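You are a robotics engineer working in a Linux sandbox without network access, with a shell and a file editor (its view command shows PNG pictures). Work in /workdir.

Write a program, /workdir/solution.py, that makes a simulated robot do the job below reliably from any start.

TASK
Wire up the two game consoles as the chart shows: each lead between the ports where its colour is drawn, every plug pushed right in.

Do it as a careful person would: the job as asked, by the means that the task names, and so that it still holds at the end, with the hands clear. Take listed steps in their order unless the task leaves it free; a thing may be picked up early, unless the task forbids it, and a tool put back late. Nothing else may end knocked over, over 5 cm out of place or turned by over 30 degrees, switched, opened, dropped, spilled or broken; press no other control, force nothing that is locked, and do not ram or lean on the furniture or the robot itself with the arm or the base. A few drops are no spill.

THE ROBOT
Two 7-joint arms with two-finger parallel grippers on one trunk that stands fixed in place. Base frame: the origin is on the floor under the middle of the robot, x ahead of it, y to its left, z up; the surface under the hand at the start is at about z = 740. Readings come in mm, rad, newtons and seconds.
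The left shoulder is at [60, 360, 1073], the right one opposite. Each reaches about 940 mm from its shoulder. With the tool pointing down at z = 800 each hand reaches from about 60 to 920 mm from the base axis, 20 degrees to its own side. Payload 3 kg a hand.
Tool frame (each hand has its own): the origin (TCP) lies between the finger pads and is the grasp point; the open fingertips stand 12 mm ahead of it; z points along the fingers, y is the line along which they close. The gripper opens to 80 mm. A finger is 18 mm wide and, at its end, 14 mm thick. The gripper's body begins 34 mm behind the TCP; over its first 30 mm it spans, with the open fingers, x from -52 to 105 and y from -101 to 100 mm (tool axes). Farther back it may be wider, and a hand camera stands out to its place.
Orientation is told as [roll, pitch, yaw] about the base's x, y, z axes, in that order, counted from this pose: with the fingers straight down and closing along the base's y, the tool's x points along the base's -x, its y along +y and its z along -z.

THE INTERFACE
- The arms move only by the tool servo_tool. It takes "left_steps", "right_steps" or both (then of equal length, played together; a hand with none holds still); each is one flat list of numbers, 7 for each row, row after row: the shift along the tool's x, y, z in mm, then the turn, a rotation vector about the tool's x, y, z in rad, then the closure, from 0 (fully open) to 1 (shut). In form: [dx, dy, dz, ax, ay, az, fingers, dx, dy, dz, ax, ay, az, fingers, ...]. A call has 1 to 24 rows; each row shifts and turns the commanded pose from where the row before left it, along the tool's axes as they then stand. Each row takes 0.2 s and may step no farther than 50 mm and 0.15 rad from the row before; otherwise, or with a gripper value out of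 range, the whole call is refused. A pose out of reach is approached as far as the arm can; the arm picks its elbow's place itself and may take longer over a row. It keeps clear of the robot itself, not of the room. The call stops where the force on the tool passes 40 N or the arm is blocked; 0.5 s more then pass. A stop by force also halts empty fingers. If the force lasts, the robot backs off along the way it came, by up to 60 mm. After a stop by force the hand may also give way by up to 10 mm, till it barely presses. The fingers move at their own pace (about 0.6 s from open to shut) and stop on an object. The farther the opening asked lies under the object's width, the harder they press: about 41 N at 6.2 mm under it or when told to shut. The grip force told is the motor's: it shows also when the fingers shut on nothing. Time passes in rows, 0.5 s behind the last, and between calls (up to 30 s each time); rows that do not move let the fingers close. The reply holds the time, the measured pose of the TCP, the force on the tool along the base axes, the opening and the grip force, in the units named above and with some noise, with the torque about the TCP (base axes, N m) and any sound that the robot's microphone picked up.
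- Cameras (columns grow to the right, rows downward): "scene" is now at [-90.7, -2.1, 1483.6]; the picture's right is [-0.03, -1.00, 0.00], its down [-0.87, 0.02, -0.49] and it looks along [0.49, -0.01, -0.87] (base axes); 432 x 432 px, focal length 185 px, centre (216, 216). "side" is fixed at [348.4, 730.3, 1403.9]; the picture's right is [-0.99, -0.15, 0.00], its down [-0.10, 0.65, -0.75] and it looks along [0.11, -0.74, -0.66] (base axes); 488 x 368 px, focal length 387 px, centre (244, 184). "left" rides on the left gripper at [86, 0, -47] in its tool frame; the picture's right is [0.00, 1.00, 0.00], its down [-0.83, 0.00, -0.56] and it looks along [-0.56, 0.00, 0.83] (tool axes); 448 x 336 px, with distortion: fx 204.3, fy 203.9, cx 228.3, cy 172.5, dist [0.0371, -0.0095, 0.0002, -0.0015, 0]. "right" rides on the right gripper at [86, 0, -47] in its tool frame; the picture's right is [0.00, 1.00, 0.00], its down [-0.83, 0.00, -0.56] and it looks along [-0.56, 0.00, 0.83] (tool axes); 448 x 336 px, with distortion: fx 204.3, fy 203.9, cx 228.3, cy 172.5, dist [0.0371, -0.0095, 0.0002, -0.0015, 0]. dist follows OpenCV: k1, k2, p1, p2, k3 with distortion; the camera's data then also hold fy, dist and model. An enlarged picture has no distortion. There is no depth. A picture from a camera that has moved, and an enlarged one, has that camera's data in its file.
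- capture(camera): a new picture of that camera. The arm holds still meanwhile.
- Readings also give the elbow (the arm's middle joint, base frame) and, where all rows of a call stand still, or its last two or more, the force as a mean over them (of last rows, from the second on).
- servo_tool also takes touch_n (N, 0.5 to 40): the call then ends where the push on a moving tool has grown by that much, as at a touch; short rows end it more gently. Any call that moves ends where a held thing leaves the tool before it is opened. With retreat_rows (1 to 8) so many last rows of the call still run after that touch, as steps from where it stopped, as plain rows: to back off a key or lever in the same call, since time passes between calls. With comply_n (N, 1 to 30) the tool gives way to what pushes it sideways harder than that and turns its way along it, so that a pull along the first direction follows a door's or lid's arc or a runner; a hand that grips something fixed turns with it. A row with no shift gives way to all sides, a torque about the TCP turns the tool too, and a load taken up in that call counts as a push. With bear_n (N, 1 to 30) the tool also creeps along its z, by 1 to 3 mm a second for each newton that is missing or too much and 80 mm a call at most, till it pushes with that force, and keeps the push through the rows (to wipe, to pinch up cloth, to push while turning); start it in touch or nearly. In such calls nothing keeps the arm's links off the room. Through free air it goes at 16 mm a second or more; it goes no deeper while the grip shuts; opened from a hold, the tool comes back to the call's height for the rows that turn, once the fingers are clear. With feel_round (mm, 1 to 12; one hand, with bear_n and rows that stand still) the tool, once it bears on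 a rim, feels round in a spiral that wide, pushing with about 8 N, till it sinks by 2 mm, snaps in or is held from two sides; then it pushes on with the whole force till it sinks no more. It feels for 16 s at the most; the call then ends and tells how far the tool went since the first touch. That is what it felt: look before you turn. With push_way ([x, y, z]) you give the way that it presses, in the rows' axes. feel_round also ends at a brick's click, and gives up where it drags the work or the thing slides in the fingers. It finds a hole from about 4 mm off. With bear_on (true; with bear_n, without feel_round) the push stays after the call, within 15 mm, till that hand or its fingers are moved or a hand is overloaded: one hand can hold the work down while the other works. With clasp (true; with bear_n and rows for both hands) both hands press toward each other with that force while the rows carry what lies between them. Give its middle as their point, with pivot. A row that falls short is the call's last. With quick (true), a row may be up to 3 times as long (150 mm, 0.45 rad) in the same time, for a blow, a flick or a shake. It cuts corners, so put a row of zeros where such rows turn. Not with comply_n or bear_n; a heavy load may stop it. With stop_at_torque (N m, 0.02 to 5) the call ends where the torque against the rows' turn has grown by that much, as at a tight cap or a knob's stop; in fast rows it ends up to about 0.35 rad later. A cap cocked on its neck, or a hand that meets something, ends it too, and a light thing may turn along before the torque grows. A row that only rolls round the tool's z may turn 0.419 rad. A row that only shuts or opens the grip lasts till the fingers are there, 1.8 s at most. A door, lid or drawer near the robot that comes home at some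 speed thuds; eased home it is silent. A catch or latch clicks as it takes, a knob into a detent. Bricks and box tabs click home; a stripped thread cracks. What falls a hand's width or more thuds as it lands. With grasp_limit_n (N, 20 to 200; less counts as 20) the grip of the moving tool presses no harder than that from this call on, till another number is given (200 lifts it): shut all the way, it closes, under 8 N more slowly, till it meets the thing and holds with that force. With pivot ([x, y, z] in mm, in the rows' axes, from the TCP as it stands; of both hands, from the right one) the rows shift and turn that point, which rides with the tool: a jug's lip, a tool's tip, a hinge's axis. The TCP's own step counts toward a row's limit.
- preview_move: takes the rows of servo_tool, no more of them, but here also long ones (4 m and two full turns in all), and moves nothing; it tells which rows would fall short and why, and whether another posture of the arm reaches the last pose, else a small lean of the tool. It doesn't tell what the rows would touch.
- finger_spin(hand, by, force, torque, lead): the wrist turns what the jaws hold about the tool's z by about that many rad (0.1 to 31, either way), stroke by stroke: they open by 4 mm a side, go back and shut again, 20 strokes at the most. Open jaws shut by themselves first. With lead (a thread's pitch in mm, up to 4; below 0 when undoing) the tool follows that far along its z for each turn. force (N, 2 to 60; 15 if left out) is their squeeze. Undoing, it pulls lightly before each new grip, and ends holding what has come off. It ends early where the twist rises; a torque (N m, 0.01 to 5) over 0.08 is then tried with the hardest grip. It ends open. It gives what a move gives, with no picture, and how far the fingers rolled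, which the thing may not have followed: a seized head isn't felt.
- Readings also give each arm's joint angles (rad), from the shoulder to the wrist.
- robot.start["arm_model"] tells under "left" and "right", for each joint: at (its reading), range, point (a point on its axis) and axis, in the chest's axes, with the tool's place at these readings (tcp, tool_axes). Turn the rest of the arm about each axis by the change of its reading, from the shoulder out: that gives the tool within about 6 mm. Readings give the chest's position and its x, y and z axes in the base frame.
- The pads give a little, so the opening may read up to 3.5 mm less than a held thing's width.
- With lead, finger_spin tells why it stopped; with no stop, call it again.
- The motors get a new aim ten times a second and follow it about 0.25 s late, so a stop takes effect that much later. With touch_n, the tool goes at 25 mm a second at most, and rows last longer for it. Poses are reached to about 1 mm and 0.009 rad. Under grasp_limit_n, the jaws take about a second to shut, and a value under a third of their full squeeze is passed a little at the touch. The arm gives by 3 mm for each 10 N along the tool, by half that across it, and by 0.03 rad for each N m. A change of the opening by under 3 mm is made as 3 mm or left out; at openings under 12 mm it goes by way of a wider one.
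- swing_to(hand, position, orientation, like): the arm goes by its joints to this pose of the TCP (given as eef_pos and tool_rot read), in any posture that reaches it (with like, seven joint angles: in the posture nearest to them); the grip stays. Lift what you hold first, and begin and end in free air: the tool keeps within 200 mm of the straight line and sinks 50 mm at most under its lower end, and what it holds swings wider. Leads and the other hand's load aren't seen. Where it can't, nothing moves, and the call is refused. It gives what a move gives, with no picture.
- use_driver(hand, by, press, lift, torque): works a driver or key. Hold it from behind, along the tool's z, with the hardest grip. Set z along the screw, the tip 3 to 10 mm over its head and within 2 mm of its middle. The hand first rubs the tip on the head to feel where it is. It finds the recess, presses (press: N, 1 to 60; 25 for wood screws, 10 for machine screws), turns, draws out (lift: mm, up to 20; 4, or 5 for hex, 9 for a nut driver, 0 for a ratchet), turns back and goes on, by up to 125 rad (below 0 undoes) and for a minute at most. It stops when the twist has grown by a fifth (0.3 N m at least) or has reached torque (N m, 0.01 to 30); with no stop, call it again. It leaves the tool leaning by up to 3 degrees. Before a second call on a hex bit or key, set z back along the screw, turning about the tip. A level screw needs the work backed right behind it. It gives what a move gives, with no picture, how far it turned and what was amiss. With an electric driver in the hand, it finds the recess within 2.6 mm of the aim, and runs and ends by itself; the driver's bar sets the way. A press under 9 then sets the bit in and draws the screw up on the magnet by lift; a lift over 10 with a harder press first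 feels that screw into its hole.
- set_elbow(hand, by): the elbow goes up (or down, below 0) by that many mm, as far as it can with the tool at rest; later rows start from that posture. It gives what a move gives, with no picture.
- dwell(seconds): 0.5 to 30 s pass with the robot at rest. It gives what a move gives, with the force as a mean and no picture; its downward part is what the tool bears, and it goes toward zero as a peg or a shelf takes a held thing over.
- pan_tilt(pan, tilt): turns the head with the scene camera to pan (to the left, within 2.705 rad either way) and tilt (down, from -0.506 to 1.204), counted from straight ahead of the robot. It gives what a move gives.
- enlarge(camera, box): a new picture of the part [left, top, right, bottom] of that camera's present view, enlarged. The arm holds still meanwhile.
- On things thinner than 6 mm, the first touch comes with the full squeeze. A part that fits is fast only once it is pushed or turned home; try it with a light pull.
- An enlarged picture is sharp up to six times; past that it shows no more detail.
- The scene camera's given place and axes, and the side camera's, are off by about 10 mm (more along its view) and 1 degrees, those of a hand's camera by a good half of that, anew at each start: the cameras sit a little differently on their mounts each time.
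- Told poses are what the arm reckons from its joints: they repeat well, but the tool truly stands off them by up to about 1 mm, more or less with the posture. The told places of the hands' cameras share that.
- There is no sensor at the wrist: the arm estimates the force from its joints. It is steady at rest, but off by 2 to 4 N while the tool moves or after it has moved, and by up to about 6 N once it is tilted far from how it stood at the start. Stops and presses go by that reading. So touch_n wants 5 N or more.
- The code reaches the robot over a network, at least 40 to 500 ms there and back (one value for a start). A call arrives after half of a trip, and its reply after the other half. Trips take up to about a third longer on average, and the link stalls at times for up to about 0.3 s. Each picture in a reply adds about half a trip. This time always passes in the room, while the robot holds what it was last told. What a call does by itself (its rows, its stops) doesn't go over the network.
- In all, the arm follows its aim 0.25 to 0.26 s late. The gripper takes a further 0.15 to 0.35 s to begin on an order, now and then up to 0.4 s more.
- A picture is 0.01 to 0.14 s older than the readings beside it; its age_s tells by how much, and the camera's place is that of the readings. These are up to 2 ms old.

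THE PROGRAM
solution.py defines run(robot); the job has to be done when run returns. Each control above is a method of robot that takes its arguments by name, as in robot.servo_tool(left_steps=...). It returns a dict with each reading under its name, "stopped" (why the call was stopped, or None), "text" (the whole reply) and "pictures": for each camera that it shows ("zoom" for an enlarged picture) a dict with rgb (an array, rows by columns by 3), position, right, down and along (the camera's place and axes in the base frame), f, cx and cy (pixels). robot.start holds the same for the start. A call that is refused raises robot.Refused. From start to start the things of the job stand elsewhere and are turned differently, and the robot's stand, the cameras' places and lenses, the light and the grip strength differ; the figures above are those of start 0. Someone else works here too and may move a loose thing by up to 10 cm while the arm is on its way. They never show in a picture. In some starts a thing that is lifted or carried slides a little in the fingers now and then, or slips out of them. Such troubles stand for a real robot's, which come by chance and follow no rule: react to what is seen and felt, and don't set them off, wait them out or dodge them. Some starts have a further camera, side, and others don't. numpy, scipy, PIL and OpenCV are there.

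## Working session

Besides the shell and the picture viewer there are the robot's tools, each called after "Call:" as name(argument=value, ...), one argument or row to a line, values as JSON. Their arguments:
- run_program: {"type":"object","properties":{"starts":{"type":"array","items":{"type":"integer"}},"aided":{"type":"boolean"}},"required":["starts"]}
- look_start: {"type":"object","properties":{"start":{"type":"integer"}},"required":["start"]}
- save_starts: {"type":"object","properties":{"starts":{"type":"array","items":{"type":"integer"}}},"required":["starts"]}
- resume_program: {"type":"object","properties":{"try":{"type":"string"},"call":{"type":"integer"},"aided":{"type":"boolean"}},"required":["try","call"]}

Start 0 reads:
clock: 0.0
left_eef_pos: [642.5, 229.3, 1038.7]
left_tool_rot: [0.0, 0.0, 0.0]
left_force: [0.0, 0.0, 0.0]
left_moment: [0.0, 0.0, 0.0]
left_gripper_width: 80.0
left_grip_force: 0.0
left_joint angles: [0.126, 0.176, 0.101, 1.929, -0.021, 1.037, 0.236]
left_elbow: [194.0, 335.2, 1370.0]
right_eef_pos: [501.7, -147.3, 1113.6]
right_tool_rot: [0.0, 0.0, 0.002]
right_force: [0.0, 0.0, 0.0]
right_moment: [0.0, 0.0, 0.0]
right_gripper_width: 80.0
right_grip_force: 0.0
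right_joint angles: [0.325, -0.204, 0.117, 2.187, 0.026, 1.157, 0.426]
right_elbow: [73.0, -346.1, 1399.1]
chest position: [-0.1, 0.1, 1072.9]
chest axes: [[1.0, 0.0004, 0.0], [-0.0004, 1.0, 0.0], [0.0, 0.0, 1.0]]
head pan, tilt: [-0.028, 1.059]
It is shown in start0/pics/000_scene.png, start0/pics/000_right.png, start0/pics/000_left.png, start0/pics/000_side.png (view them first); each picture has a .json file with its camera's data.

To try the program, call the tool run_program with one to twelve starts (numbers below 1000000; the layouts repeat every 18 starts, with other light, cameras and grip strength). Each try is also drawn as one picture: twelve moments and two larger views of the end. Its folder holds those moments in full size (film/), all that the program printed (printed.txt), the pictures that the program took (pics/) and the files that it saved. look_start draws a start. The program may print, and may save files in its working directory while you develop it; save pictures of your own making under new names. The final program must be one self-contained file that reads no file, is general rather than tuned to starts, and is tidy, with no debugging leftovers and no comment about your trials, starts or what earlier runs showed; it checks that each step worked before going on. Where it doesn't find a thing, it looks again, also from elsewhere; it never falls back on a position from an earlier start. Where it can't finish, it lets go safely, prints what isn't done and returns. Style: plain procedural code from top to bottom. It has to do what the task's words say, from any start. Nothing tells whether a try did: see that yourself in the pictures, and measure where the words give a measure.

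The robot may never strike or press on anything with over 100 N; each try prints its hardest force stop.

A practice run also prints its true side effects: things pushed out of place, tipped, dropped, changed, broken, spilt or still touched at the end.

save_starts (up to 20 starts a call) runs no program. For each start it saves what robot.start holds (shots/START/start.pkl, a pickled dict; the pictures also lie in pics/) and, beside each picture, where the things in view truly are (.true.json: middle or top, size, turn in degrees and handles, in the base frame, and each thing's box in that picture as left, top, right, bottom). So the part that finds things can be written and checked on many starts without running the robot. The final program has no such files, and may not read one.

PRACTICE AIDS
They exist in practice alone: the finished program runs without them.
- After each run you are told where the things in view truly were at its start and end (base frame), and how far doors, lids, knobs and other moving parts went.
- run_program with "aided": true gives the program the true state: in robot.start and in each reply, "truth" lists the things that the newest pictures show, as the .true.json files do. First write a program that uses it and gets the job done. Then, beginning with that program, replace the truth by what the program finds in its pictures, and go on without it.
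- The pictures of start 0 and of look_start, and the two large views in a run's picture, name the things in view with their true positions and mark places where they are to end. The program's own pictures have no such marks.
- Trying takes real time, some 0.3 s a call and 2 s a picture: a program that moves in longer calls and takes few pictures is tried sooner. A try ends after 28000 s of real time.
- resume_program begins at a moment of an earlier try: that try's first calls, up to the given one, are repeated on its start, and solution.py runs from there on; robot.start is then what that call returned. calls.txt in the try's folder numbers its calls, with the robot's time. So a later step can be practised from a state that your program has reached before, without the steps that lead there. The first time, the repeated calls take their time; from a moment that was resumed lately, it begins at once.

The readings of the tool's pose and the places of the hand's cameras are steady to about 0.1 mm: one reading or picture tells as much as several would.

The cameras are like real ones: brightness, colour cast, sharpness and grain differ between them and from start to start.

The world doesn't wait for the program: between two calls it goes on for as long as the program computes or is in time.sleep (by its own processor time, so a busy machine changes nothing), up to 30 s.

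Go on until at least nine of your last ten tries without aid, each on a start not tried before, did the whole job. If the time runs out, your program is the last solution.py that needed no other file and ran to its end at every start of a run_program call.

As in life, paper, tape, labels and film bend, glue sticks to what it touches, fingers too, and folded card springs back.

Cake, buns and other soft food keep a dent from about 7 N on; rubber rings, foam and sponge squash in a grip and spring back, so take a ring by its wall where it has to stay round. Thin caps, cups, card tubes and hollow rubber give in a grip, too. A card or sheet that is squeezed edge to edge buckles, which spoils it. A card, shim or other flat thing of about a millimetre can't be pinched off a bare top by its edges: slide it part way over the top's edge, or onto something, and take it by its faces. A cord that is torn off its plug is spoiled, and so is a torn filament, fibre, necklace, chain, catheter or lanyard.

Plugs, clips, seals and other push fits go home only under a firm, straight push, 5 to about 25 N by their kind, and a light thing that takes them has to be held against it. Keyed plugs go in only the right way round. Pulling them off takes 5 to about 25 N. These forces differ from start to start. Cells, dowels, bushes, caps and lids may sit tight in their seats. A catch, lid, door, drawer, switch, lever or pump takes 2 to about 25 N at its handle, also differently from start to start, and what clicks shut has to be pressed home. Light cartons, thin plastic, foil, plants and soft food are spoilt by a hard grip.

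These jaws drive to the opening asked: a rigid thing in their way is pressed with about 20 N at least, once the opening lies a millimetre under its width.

```bash
cd /workdir; ls -laR . | head -50; cat start0/pics/*.json; nproc; free -g; python3 -V
```

```text
.:
total 16
drwxr-xr-x  4 agent agent 4096 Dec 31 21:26 .
drwxr-xr-x 22 root  root  4096 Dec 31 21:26 ..
drwxr-xr-x  2 agent agent 4096 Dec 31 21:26 pics
drwxr-xr-x  3 agent agent 4096 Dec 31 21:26 start0

./pics:
total 8
drwxr-xr-x 2 agent agent 4096 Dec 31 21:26 .
drwxr-xr-x 4 agent agent 4096 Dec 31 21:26 ..

./start0:
total 12
drwxr-xr-x 3 agent agent 4096 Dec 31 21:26 .
drwxr-xr-x 4 agent agent 4096 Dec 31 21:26 ..
drwxr-xr-x 2 agent agent 4096 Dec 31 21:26 pics

./start0/pics:
total 972
drwxr-xr-x 2 agent agent   4096 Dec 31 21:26 .
drwxr-xr-x 3 agent agent   4096 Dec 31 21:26 ..
-rw-r--r-- 1 agent agent    271 Jan  1  1970 000_left.json
-rw-r--r-- 1 agent agent 189542 Jan  1  1970 000_left.png
-rw-r--r-- 1 agent agent    273 Jan  1  1970 000_right.json
-rw-r--r-- 1 agent agent 190418 Jan  1  1970 000_right.png
-rw-r--r-- 1 agent agent    194 Jan  1  1970 000_scene.json
-rw-r--r-- 1 agent agent 305198 Jan  1  1970 000_scene.png
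-rw-r--r-- 1 agent agent    196 Jan  1  1970 000_side.json
-rw-r--r-- 1 agent agent 275013 Jan  1  1970 000_side.png
{"position": [556.0, 228.3, 1086.2], "right": [-0.0016, 1.0, 0.0013], "down": [0.8268, 0.0006, 0.5625], "along": [0.5625, 0.002, -0.8268], "f": 204.3, "cx": 228.3, "cy": 172.5, "fy": 203.9, "dist": [0.0371, -0.0095, 0.0002, -0.0015, 0], "model": "radial", "age_s": 0.049}{"position": [416.0, -147.6, 1161.5], "right": [-0.0033, 1.0, 0.0017], "down": [0.8273, 0.0018, 0.5618], "along": [0.5618, 0.0032, -0.8273], "f": 204.3, "cx": 228.3, "cy": 172.5, "fy": 203.9, "dist": [0.0371, -0.0095, 0.0002, -0.0015, 0], "model": "radial", "age_s": 0.031}{"position": [-90.7, -2.1, 1483.6], "right": [-0.0284, -0.9996, 0.0], "down": [-0.8714, 0.0247, -0.49], "along": [0.4898, -0.0139, -0.8717], "f": 184.7, "cx": 216.0, "cy": 216.0, "age_s": 0.024}{"position": [348.4, 730.3, 1403.9], "right": [-0.9893, -0.1457, 0.0], "down": [-0.0963, 0.6539, -0.7504], "along": [0.1093, -0.7424, -0.661], "f": 387.1, "cx": 244.0, "cy": 184.0, "age_s": 0.045}2
               total        used        free      shared  buff/cache   available
Mem:               3           0           3           0           0           3
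Swap:              0           0           0
Python 3.13.15
```

View /workdir/start0/pics/000_scene.png

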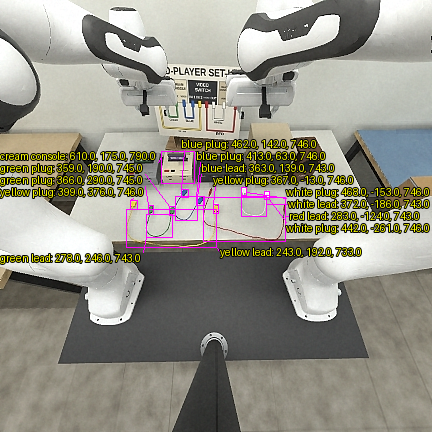

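View /workdir/start0/pics/000_right.png

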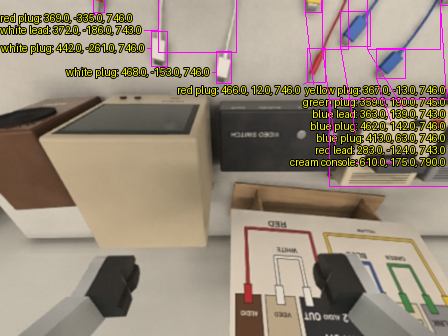

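View /workdir/start0/pics/000_left.png

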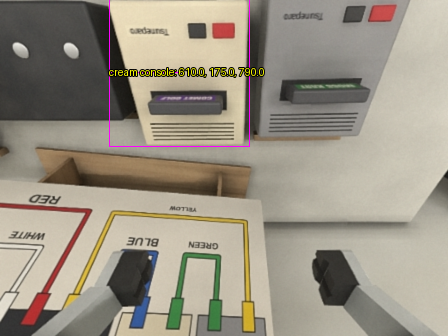

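View /workdir/start0/pics/000_side.png

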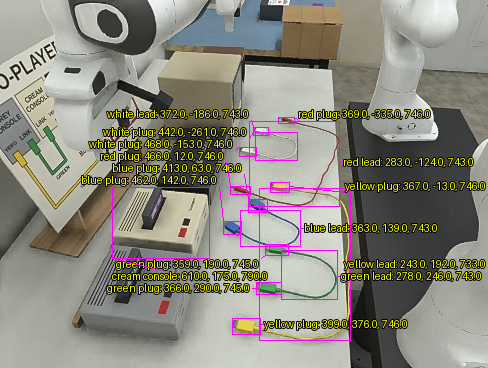

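Call:
save_starts(
  starts=[0,1,2,3,4,5,6,7,8,9,10,11,12,13,14,15,16,17],
)

```text
shots/0: start.pkl, pics/000_scene.true.json, pics/000_right.true.json, pics/000_left.true.json, pics/000_side.true.json
shots/1: start.pkl, pics/000_scene.true.json, pics/000_right.true.json, pics/000_left.true.json, pics/000_side.true.json
shots/2: start.pkl, pics/000_scene.true.json, pics/000_right.true.json, pics/000_left.true.json, pics/000_side.true.json
shots/3: start.pkl, pics/000_scene.true.json, pics/000_right.true.json, pics/000_left.true.json, pics/000_side.true.json
shots/4: start.pkl, pics/000_scene.true.json, pics/000_right.true.json, pics/000_left.true.json, pics/000_side.true.json
shots/5: start.pkl, pics/000_scene.true.json, pics/000_right.true.json, pics/000_left.true.json, pics/000_side.true.json
shots/6: start.pkl, pics/000_scene.true.json, pics/000_right.true.json, pics/000_left.true.json, pics/000_side.true.json
shots/7: start.pkl, pics/000_scene.true.json, pics/000_right.true.json, pics/000_left.true.json, pics/000_side.true.json
shots/8: start.pkl, pics/000_scene.true.json, pics/000_right.true.json, pics/000_left.true.json, pics/000_side.true.json
shots/9: start.pkl, pics/000_scene.true.json, pics/000_right.true.json, pics/000_left.true.json, pics/000_side.true.json
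shots/10: start.pkl, pics/000_scene.true.json, pics/000_right.true.json, pics/000_left.true.json, pics/000_side.true.json
shots/11: start.pkl, pics/000_scene.true.json, pics/000_right.true.json, pics/000_left.true.json, pics/000_side.true.json
shots/12: start.pkl, pics/000_scene.true.json, pics/000_right.true.json, pics/000_left.true.json, pics/000_side.true.json
shots/13: start.pkl, pics/000_scene.true.json, pics/000_right.true.json, pics/000_left.true.json, pics/000_side.true.json
shots/14: start.pkl, pics/000_scene.true.json, pics/000_right.true.json, pics/000_left.true.json, pics/000_side.true.json
shots/15: start.pkl, pics/000_scene.true.json, pics/000_right.true.json, pics/000_left.true.json, pics/000_side.true.json
shots/16: start.pkl, pics/000_scene.true.json, pics/000_right.true.json, pics/000_left.true.json, pics/000_side.true.json
shots/17: start.pkl, pics/000_scene.true.json, pics/000_right.true.json, pics/000_left.true.json, pics/000_side.true.json
```

```bash
cd /workdir; ls shots/0 shots/0/pics; cat shots/0/pics/000_scene.true.json; echo; cat shots/0/pics/000_side.true.json; python3 -c "
import pickle
d=pickle.load(open('shots/0/start.pkl','rb'))
for k,v in d.items():
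    if k=='pictures':
        for c,p in v.items(): print(c,{a:(b if a!='rgb' else b.shape) for a,b in p.items()})
    else: print(k,repr(v))
"; pip list 2>/dev/null
```

```text
shots/0:
pics
start.pkl

shots/0/pics:
000_left.json
000_left.png
000_left.true.json
000_right.json
000_right.png
000_right.true.json
000_scene.json
000_scene.png
000_scene.true.json
000_side.json
000_side.png
000_side.true.json
{"time_s": 0.0, "things": [{"name": "yellow lead", "centre": [243.0, 192.0, 733.0], "corners": [[212.0, 19.0, 741.0], [344.0, -11.0, 746.0], [376.0, 377.0, 746.0], [241.0, 367.0, 745.0]], "top_z": 746.0, "box": [126, 209, 216, 247]}, {"name": "yellow plug", "centre": [399.0, 376.0, 746.0], "size": [21.0, 12.0, 49.0], "yaw": -95.0, "tilt": 90, "foot_top_z": [740.0, 752.0], "box": [130, 200, 137, 209]}, {"name": "yellow plug", "centre": [367.0, -13.0, 746.0], "size": [21.0, 12.0, 49.0], "yaw": -95.0, "tilt": 90, "foot_top_z": [740.0, 752.0], "box": [213, 204, 218, 213]}, {"name": "green lead", "centre": [278.0, 246.0, 743.0], "corners": [[244.0, 217.0, 742.0], [337.0, 191.0, 745.0], [344.0, 291.0, 745.0], [250.0, 283.0, 742.0]], "top_z": 745.0, "box": [146, 214, 172, 237]}, {"name": "green plug", "centre": [366.0, 290.0, 745.0], "size": [18.0, 11.0, 49.0], "yaw": -94.0, "tilt": 90, "foot_top_z": [740.0, 751.0], "box": [148, 205, 153, 214]}, {"name": "green plug", "centre": [359.0, 190.0, 745.0], "size": [18.0, 11.0, 49.0], "yaw": -94.0, "tilt": 90, "foot_top_z": [740.0, 751.0], "box": [169, 206, 175, 215]}, {"name": "blue lead", "centre": [363.0, 139.0, 743.0], "corners": [[313.0, 124.0, 742.0], [394.0, 75.0, 746.0], [443.0, 154.0, 746.0], [344.0, 174.0, 742.0]], "top_z": 746.0, "box": [175, 196, 197, 220]}, {"name": "blue plug", "centre": [462.0, 142.0, 746.0], "size": [21.0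, 12.0, 49.0], "yaw": -122.0, "tilt": 90, "foot_top_z": [740.0, 752.0], "box": [181, 189, 188, 197]}, {"name": "blue plug", "centre": [413.0, 63.0, 746.0], "size": [21.0, 12.0, 49.0], "yaw": -122.0, "tilt": 90, "foot_top_z": [740.0, 752.0], "box": [196, 196, 204, 205]}, {"name": "red lead", "centre": [283.0, -124.0, 743.0], "corners": [[212.0, -270.0, 742.0], [345.0, -329.0, 746.0], [442.0, 18.0, 746.0], [303.0, 40.0, 744.0]], "top_z": 746.0, "box": [203, 197, 285, 241]}, {"name": "red plug", "centre": [466.0, 12.0, 746.0], "size": [12.0, 12.0, 54.0], "yaw": -106.0, "tilt": 90, "foot_top_z": [739.0, 752.0]}, {"name": "red plug", "centre": [369.0, -335.0, 746.0], "size": [12.0, 12.0, 54.0], "yaw": -106.0, "tilt": 90, "foot_top_z": [740.0, 752.0]}, {"name": "white lead", "centre": [372.0, -186.0, 743.0], "corners": [[336.0, -221.0, 742.0], [420.0, -255.0, 746.0], [446.0, -147.0, 746.0], [348.0, -145.0, 742.0]], "top_z": 746.0, "box": [241, 196, 266, 216]}, {"name": "white plug", "centre": [468.0, -153.0, 746.0], "size": [21.0, 12.0, 49.0], "yaw": -104.0, "tilt": 90, "foot_top_z": [740.0, 752.0], "box": [241, 187, 246, 195]}, {"name": "white plug", "centre": [442.0, -261.0, 746.0], "size": [21.0, 12.0, 49.0], "yaw": -104.0, "tilt": 90, "foot_top_z": [740.0, 752.0], "box": [264, 191, 269, 199]}, {"name": "cream console", "centre": [610.0, 175.0, 790.0], "size": [150.0, 170.0, 100.0], "yaw": -90.0, "tilt": 0, "foot_top_z": [740.0, 840.0], "box": [161, 151, 194, 183]}]}
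{"time_s": 0.0, "things": [{"name": "yellow lead", "centre": [243.0, 192.0, 733.0], "corners": [[212.0, 19.0, 741.0], [344.0, -11.0, 746.0], [376.0, 377.0, 746.0], [241.0, 367.0, 745.0]], "top_z": 746.0, "box": [259, 188, 350, 340]}, {"name": "yellow plug", "centre": [399.0, 376.0, 746.0], "size": [21.0, 12.0, 49.0], "yaw": -95.0, "tilt": 90, "foot_top_z": [740.0, 752.0], "box": [232, 318, 260, 334]}, {"name": "yellow plug", "centre": [367.0, -13.0, 746.0], "size": [21.0, 12.0, 49.0], "yaw": -95.0, "tilt": 90, "foot_top_z": [740.0, 752.0], "box": [270, 182, 289, 192]}, {"name": "green lead", "centre": [278.0, 246.0, 743.0], "corners": [[244.0, 217.0, 742.0], [337.0, 191.0, 745.0], [344.0, 291.0, 745.0], [250.0, 283.0, 742.0]], "top_z": 745.0, "box": [281, 250, 337, 299]}, {"name": "green plug", "centre": [366.0, 290.0, 745.0], "size": [18.0, 11.0, 49.0], "yaw": -94.0, "tilt": 90, "foot_top_z": [740.0, 751.0], "box": [256, 282, 281, 294]}, {"name": "green plug", "centre": [359.0, 190.0, 745.0], "size": [18.0, 11.0, 49.0], "yaw": -94.0, "tilt": 90, "foot_top_z": [740.0, 751.0], "box": [265, 244, 288, 255]}, {"name": "blue lead", "centre": [363.0, 139.0, 743.0], "corners": [[313.0, 124.0, 742.0], [394.0, 75.0, 746.0], [443.0, 154.0, 746.0], [344.0, 174.0, 742.0]], "top_z": 746.0, "box": [240, 210, 300, 246]}, {"name": "blue plug", "centre": [462.0, 142.0, 746.0], "size": [21.0, 12.0, 49.0], "yaw": -122.0, "tilt": 90, "foot_top_z": [740.0, 752.0], "box": [223, 221, 241, 234]}, {"name": "blue plug", "centre": [413.0, 63.0, 746.0], "size": [21.0, 12.0, 49.0], "yaw": -122.0, "tilt": 90, "foot_top_z": [740.0, 752.0], "box": [248, 199, 267, 212]}, {"name": "red lead", "centre": [283.0, -124.0, 743.0], "corners": [[212.0, -270.0, 742.0], [345.0, -329.0, 746.0], [442.0, 18.0, 746.0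], [303.0, 40.0, 744.0]], "top_z": 746.0, "box": [249, 121, 339, 206]}, {"name": "red plug", "centre": [466.0, 12.0, 746.0], "size": [12.0, 12.0, 54.0], "yaw": -106.0, "tilt": 90, "foot_top_z": [739.0, 752.0], "box": [230, 186, 250, 194]}, {"name": "red plug", "centre": [369.0, -335.0, 746.0], "size": [12.0, 12.0, 54.0], "yaw": -106.0, "tilt": 90, "foot_top_z": [740.0, 752.0], "box": [278, 117, 294, 123]}, {"name": "white lead", "centre": [372.0, -186.0, 743.0], "corners": [[336.0, -221.0, 742.0], [420.0, -255.0, 746.0], [446.0, -147.0, 746.0], [348.0, -145.0, 742.0]], "top_z": 746.0, "box": [255, 132, 297, 160]}, {"name": "white plug", "centre": [468.0, -153.0, 746.0], "size": [21.0, 12.0, 49.0], "yaw": -104.0, "tilt": 90, "foot_top_z": [740.0, 752.0], "box": [239, 147, 256, 156]}, {"name": "white plug", "centre": [442.0, -261.0, 746.0], "size": [21.0, 12.0, 49.0], "yaw": -104.0, "tilt": 90, "foot_top_z": [740.0, 752.0], "box": [253, 127, 268, 135]}, {"name": "cream console", "centre": [610.0, 175.0, 790.0], "size": [150.0, 170.0, 100.0], "yaw": -90.0, "tilt": 0, "foot_top_z": [740.0, 840.0], "box": [112, 187, 209, 258]}]}stopped None
text 'clock: 0.0\nleft_eef_pos: [642.5, 229.3, 1038.7]\nleft_tool_rot: [0.0, 0.0, 0.0]\nleft_force: [0.0, 0.0, 0.0]\nleft_moment: [0.0, 0.0, 0.0]\nleft_gripper_width: 80.0\nleft_grip_force: 0.0\nleft_joint angles: [0.126, 0.176, 0.101, 1.929, -0.021, 1.037, 0.236]\nleft_elbow: [194.0, 335.2, 1370.0]\nright_eef_pos: [501.7, -147.3, 1113.6]\nright_tool_rot: [0.0, 0.0, 0.002]\nright_force: [0.0, 0.0, 0.0]\nright_moment: [0.0, 0.0, 0.0]\nright_gripper_width: 80.0\nright_grip_force: 0.0\nright_joint angles: [0.325, -0.204, 0.117, 2.187, 0.026, 1.157, 0.426]\nright_elbow: [73.0, -346.1, 1399.1]\nchest position: [-0.1, 0.1, 1072.9]\nchest axes: [[1.0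, 0.0004, 0.0], [-0.0004, 1.0, 0.0], [0.0, 0.0, 1.0]]\nhead pan, tilt: [-0.028, 1.059]'
clock 0.0
left_eef_pos [642.5, 229.3, 1038.7]
left_tool_rot [0.0, 0.0, 0.0]
left_force [0.0, 0.0, 0.0]
left_moment [0.0, 0.0, 0.0]
left_gripper_width 80.0
left_grip_force 0.0
left_joint angles [0.126, 0.176, 0.101, 1.929, -0.021, 1.037, 0.236]
left_elbow [194.0, 335.2, 1370.0]
right_eef_pos [501.7, -147.3, 1113.6]
right_tool_rot [0.0, 0.0, 0.002]
right_force [0.0, 0.0, 0.0]
right_moment [0.0, 0.0, 0.0]
right_gripper_width 80.0
right_grip_force 0.0
right_joint angles [0.325, -0.204, 0.117, 2.187, 0.026, 1.157, 0.426]
right_elbow [73.0, -346.1, 1399.1]
chest position [-0.1, 0.1, 1072.9]
chest axes [[1.0, 0.0004, 0.0], [-0.0004, 1.0, 0.0], [0.0, 0.0, 1.0]]
head pan, tilt [-0.028, 1.059]
scene {'position': array([ -90.7,   -2.1, 1483.6]), 'right': array([-0.0284, -0.9996,  0.    ]), 'down': array([-0.8714,  0.0247, -0.49  ]), 'along': array([ 0.4898, -0.0139, -0.8717]), 'f': 184.7, 'cx': 216.0, 'cy': 216.0, 'age_s': 0.024, 'rgb': (432, 432, 3)}
right {'position': array([ 416. , -147.6, 1161.5]), 'right': array([-0.0033,  1.    ,  0.0017]), 'down': array([0.8273, 0.0018, 0.5618]), 'along': array([ 0.5618,  0.0032, -0.8273]), 'f': 204.3, 'cx': 228.3, 'cy': 172.5, 'fy': 203.9, 'dist': array([ 0.0371, -0.0095,  0.0002, -0.0015,  0.    ]), 'model': 'radial', 'age_s': 0.031, 'rgb': (336, 448, 3)}
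left {'position': array([ 556. ,  228.3, 1086.2]), 'right': array([-0.0016,  1.    ,  0.0013]), 'down': array([8.268e-01, 6.000e-04, 5.625e-01]), 'along': array([ 0.5625,  0.002 , -0.8268]), 'f': 204.3, 'cx': 228.3, 'cy': 172.5, 'fy': 203.9, 'dist': array([ 0.0371, -0.0095,  0.0002, -0.0015,  0.    ]), 'model': 'radial', 'age_s': 0.049, 'rgb': (336, 448, 3)}
side {'position': array([ 348.4,  730.3, 1403.9]), 'right': array([-0.9893, -0.1457,  0.    ]), 'down': array([-0.0963,  0.6539, -0.7504]), 'along': array([ 0.1093, -0.7424, -0.661 ]), 'f': 387.1, 'cx': 244.0, 'cy': 184.0, 'age_s': 0.045, 'rgb': (368, 488, 3)}
arm_model {'left': {'at': [0.12549, 0.17663, 0.10088, 1.92824, -0.02094, 1.03707, 0.23562], 'range': [[-2.86234, 2.86234], [-1.72788, 1.72788], [-2.86234, 2.86234], [0.10472, 3.03687], [-2.86234, 2.86234], [-0.57596, 3.12414], [-3.64774, 2.07694]], 'point': [[60.0, 360.0, 0.0], [60.0, 360.0, 0.0], [115.1, 353.1, 311.1], [194.2, 334.7, 296.7], [557.0, 249.5, 172.5], [557.0, 249.5, 172.5], [642.6, 229.0, 65.6]], 'axis': [[0.0, 0.0, -1.0], [0.1251, 0.9921, 0.0], [-0.1744, 0.022, -0.9844], [0.2228, 0.9747, -0.0177], [-0.8375, 0.2007, 0.5082], [0.2332, 0.9724, 0.0003], [-0.0006, -0.0002, 1.0]], 'slides': [False, False, False, False, False, False, False], 'tcp': [642.7, 229.0, -34.4], 'tool_axes': [[-1.0, -0.0002, -0.0006], [-0.0002, 1.0, 0.0002], [0.0006, 0.0002, -1.0]]}, 'right': {'at': [0.32446, -0.20385, 0.11624, 2.1862, 0.02635, 1.15785, 0.42569], 'range': [[-2.86234, 2.86234], [-1.72788, 1.72788], [-2.86234, 2.86234], [0.10472, 3.03687], [-2.86234, 2.86234], [-0.57596, 3.12414], [-3.64774, 2.07694]], 'point': [[60.0, -360.0, 0.0], [60.0, -360.0, 0.0], [-0.6, -380.4, 309.5], [72.4, -345.7, 326.0], [421.6, -184.1, 247.5], [421.6, -184.1, 247.5], [501.7, -147.5, 140.5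]], 'axis': [[0.0, 0.0, 1.0], [-0.3188, 0.9478, 0.0], [-0.1918, -0.0645, 0.9793], [-0.4243, 0.9052, -0.0235], [0.8334, 0.3802, -0.4012], [-0.4148, 0.9099, 0.0006], [-0.0001, 0.0006, -1.0]], 'slides': [False, False, False, False, False, False, False], 'tcp': [501.7, -147.5, 40.5], 'tool_axes': [[-1.0, -0.002, 0.0001], [-0.002, 1.0, 0.0006], [-0.0001, 0.0006, -1.0]]}}
```

```bash
cd /workdir; python3 -c "
import numpy, scipy, cv2, PIL; print(numpy.__version__, scipy.__version__, cv2.__version__, PIL.__version__)
"; python3 -c "import torch" ; python3 -c "import sklearn"; python3 -c "import matplotlib"; which gcc g++ cc
mkdir -p tmp
cat > tmp/mont.py <<'E'
import pickle, numpy as np, cv2
for cam,n,sc in (('side',6,1.3),('scene',9,2.5)):
  ims=[]
  for s in range(18):
    d=pickle.load(open(f'shots/{s}/start.pkl','rb'))
    im=d['pictures'][cam]['rgb']
    if cam=='scene': im=im[40:270,100:330]
    im=cv2.resize(im,None,fx=sc,fy=sc,interpolation=cv2.INTER_CUBIC)
    if ims: im=cv2.resize(im,ims[0].shape[1::-1])
    cv2.putText(im,str(s),(5,25),0,0.9,(255,0,0),2)
    ims.append(im)
  for k in range(0,18,n):
    g=ims[k:k+n]
    m=np.vstack([np.hstack(g[i:i+3]) for i in range(0,n,3)])
    cv2.imwrite(f'tmp/m_{cam}_{k}.png',m[...,::-1])
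E
python3 tmp/mont.py; ls tmp
```

```text
2.3.5 1.16.1 4.12.0 12.3.0
m_scene_0.png
m_scene_9.png
m_side_0.png
m_side_12.png
m_side_6.png
mont.pyTraceback (most recent call last):
  File "<string>", line 1, in <module>
    import torch
ModuleNotFoundError: No module named 'torch'
Traceback (most recent call last):
  File "<string>", line 1, in <module>
    import sklearn
ModuleNotFoundError: No module named 'sklearn'
Traceback (most recent call last):
  File "<string>", line 1, in <module>
    import matplotlib
ModuleNotFoundError: No module named 'matplotlib'
which: no gcc in (/usr/local/sbin:/usr/local/bin:/usr/sbin:/usr/bin:/sbin:/bin)
which: no g++ in (/usr/local/sbin:/usr/local/bin:/usr/sbin:/usr/bin:/sbin:/bin)
which: no cc in (/usr/local/sbin:/usr/local/bin:/usr/sbin:/usr/bin:/sbin:/bin)
```

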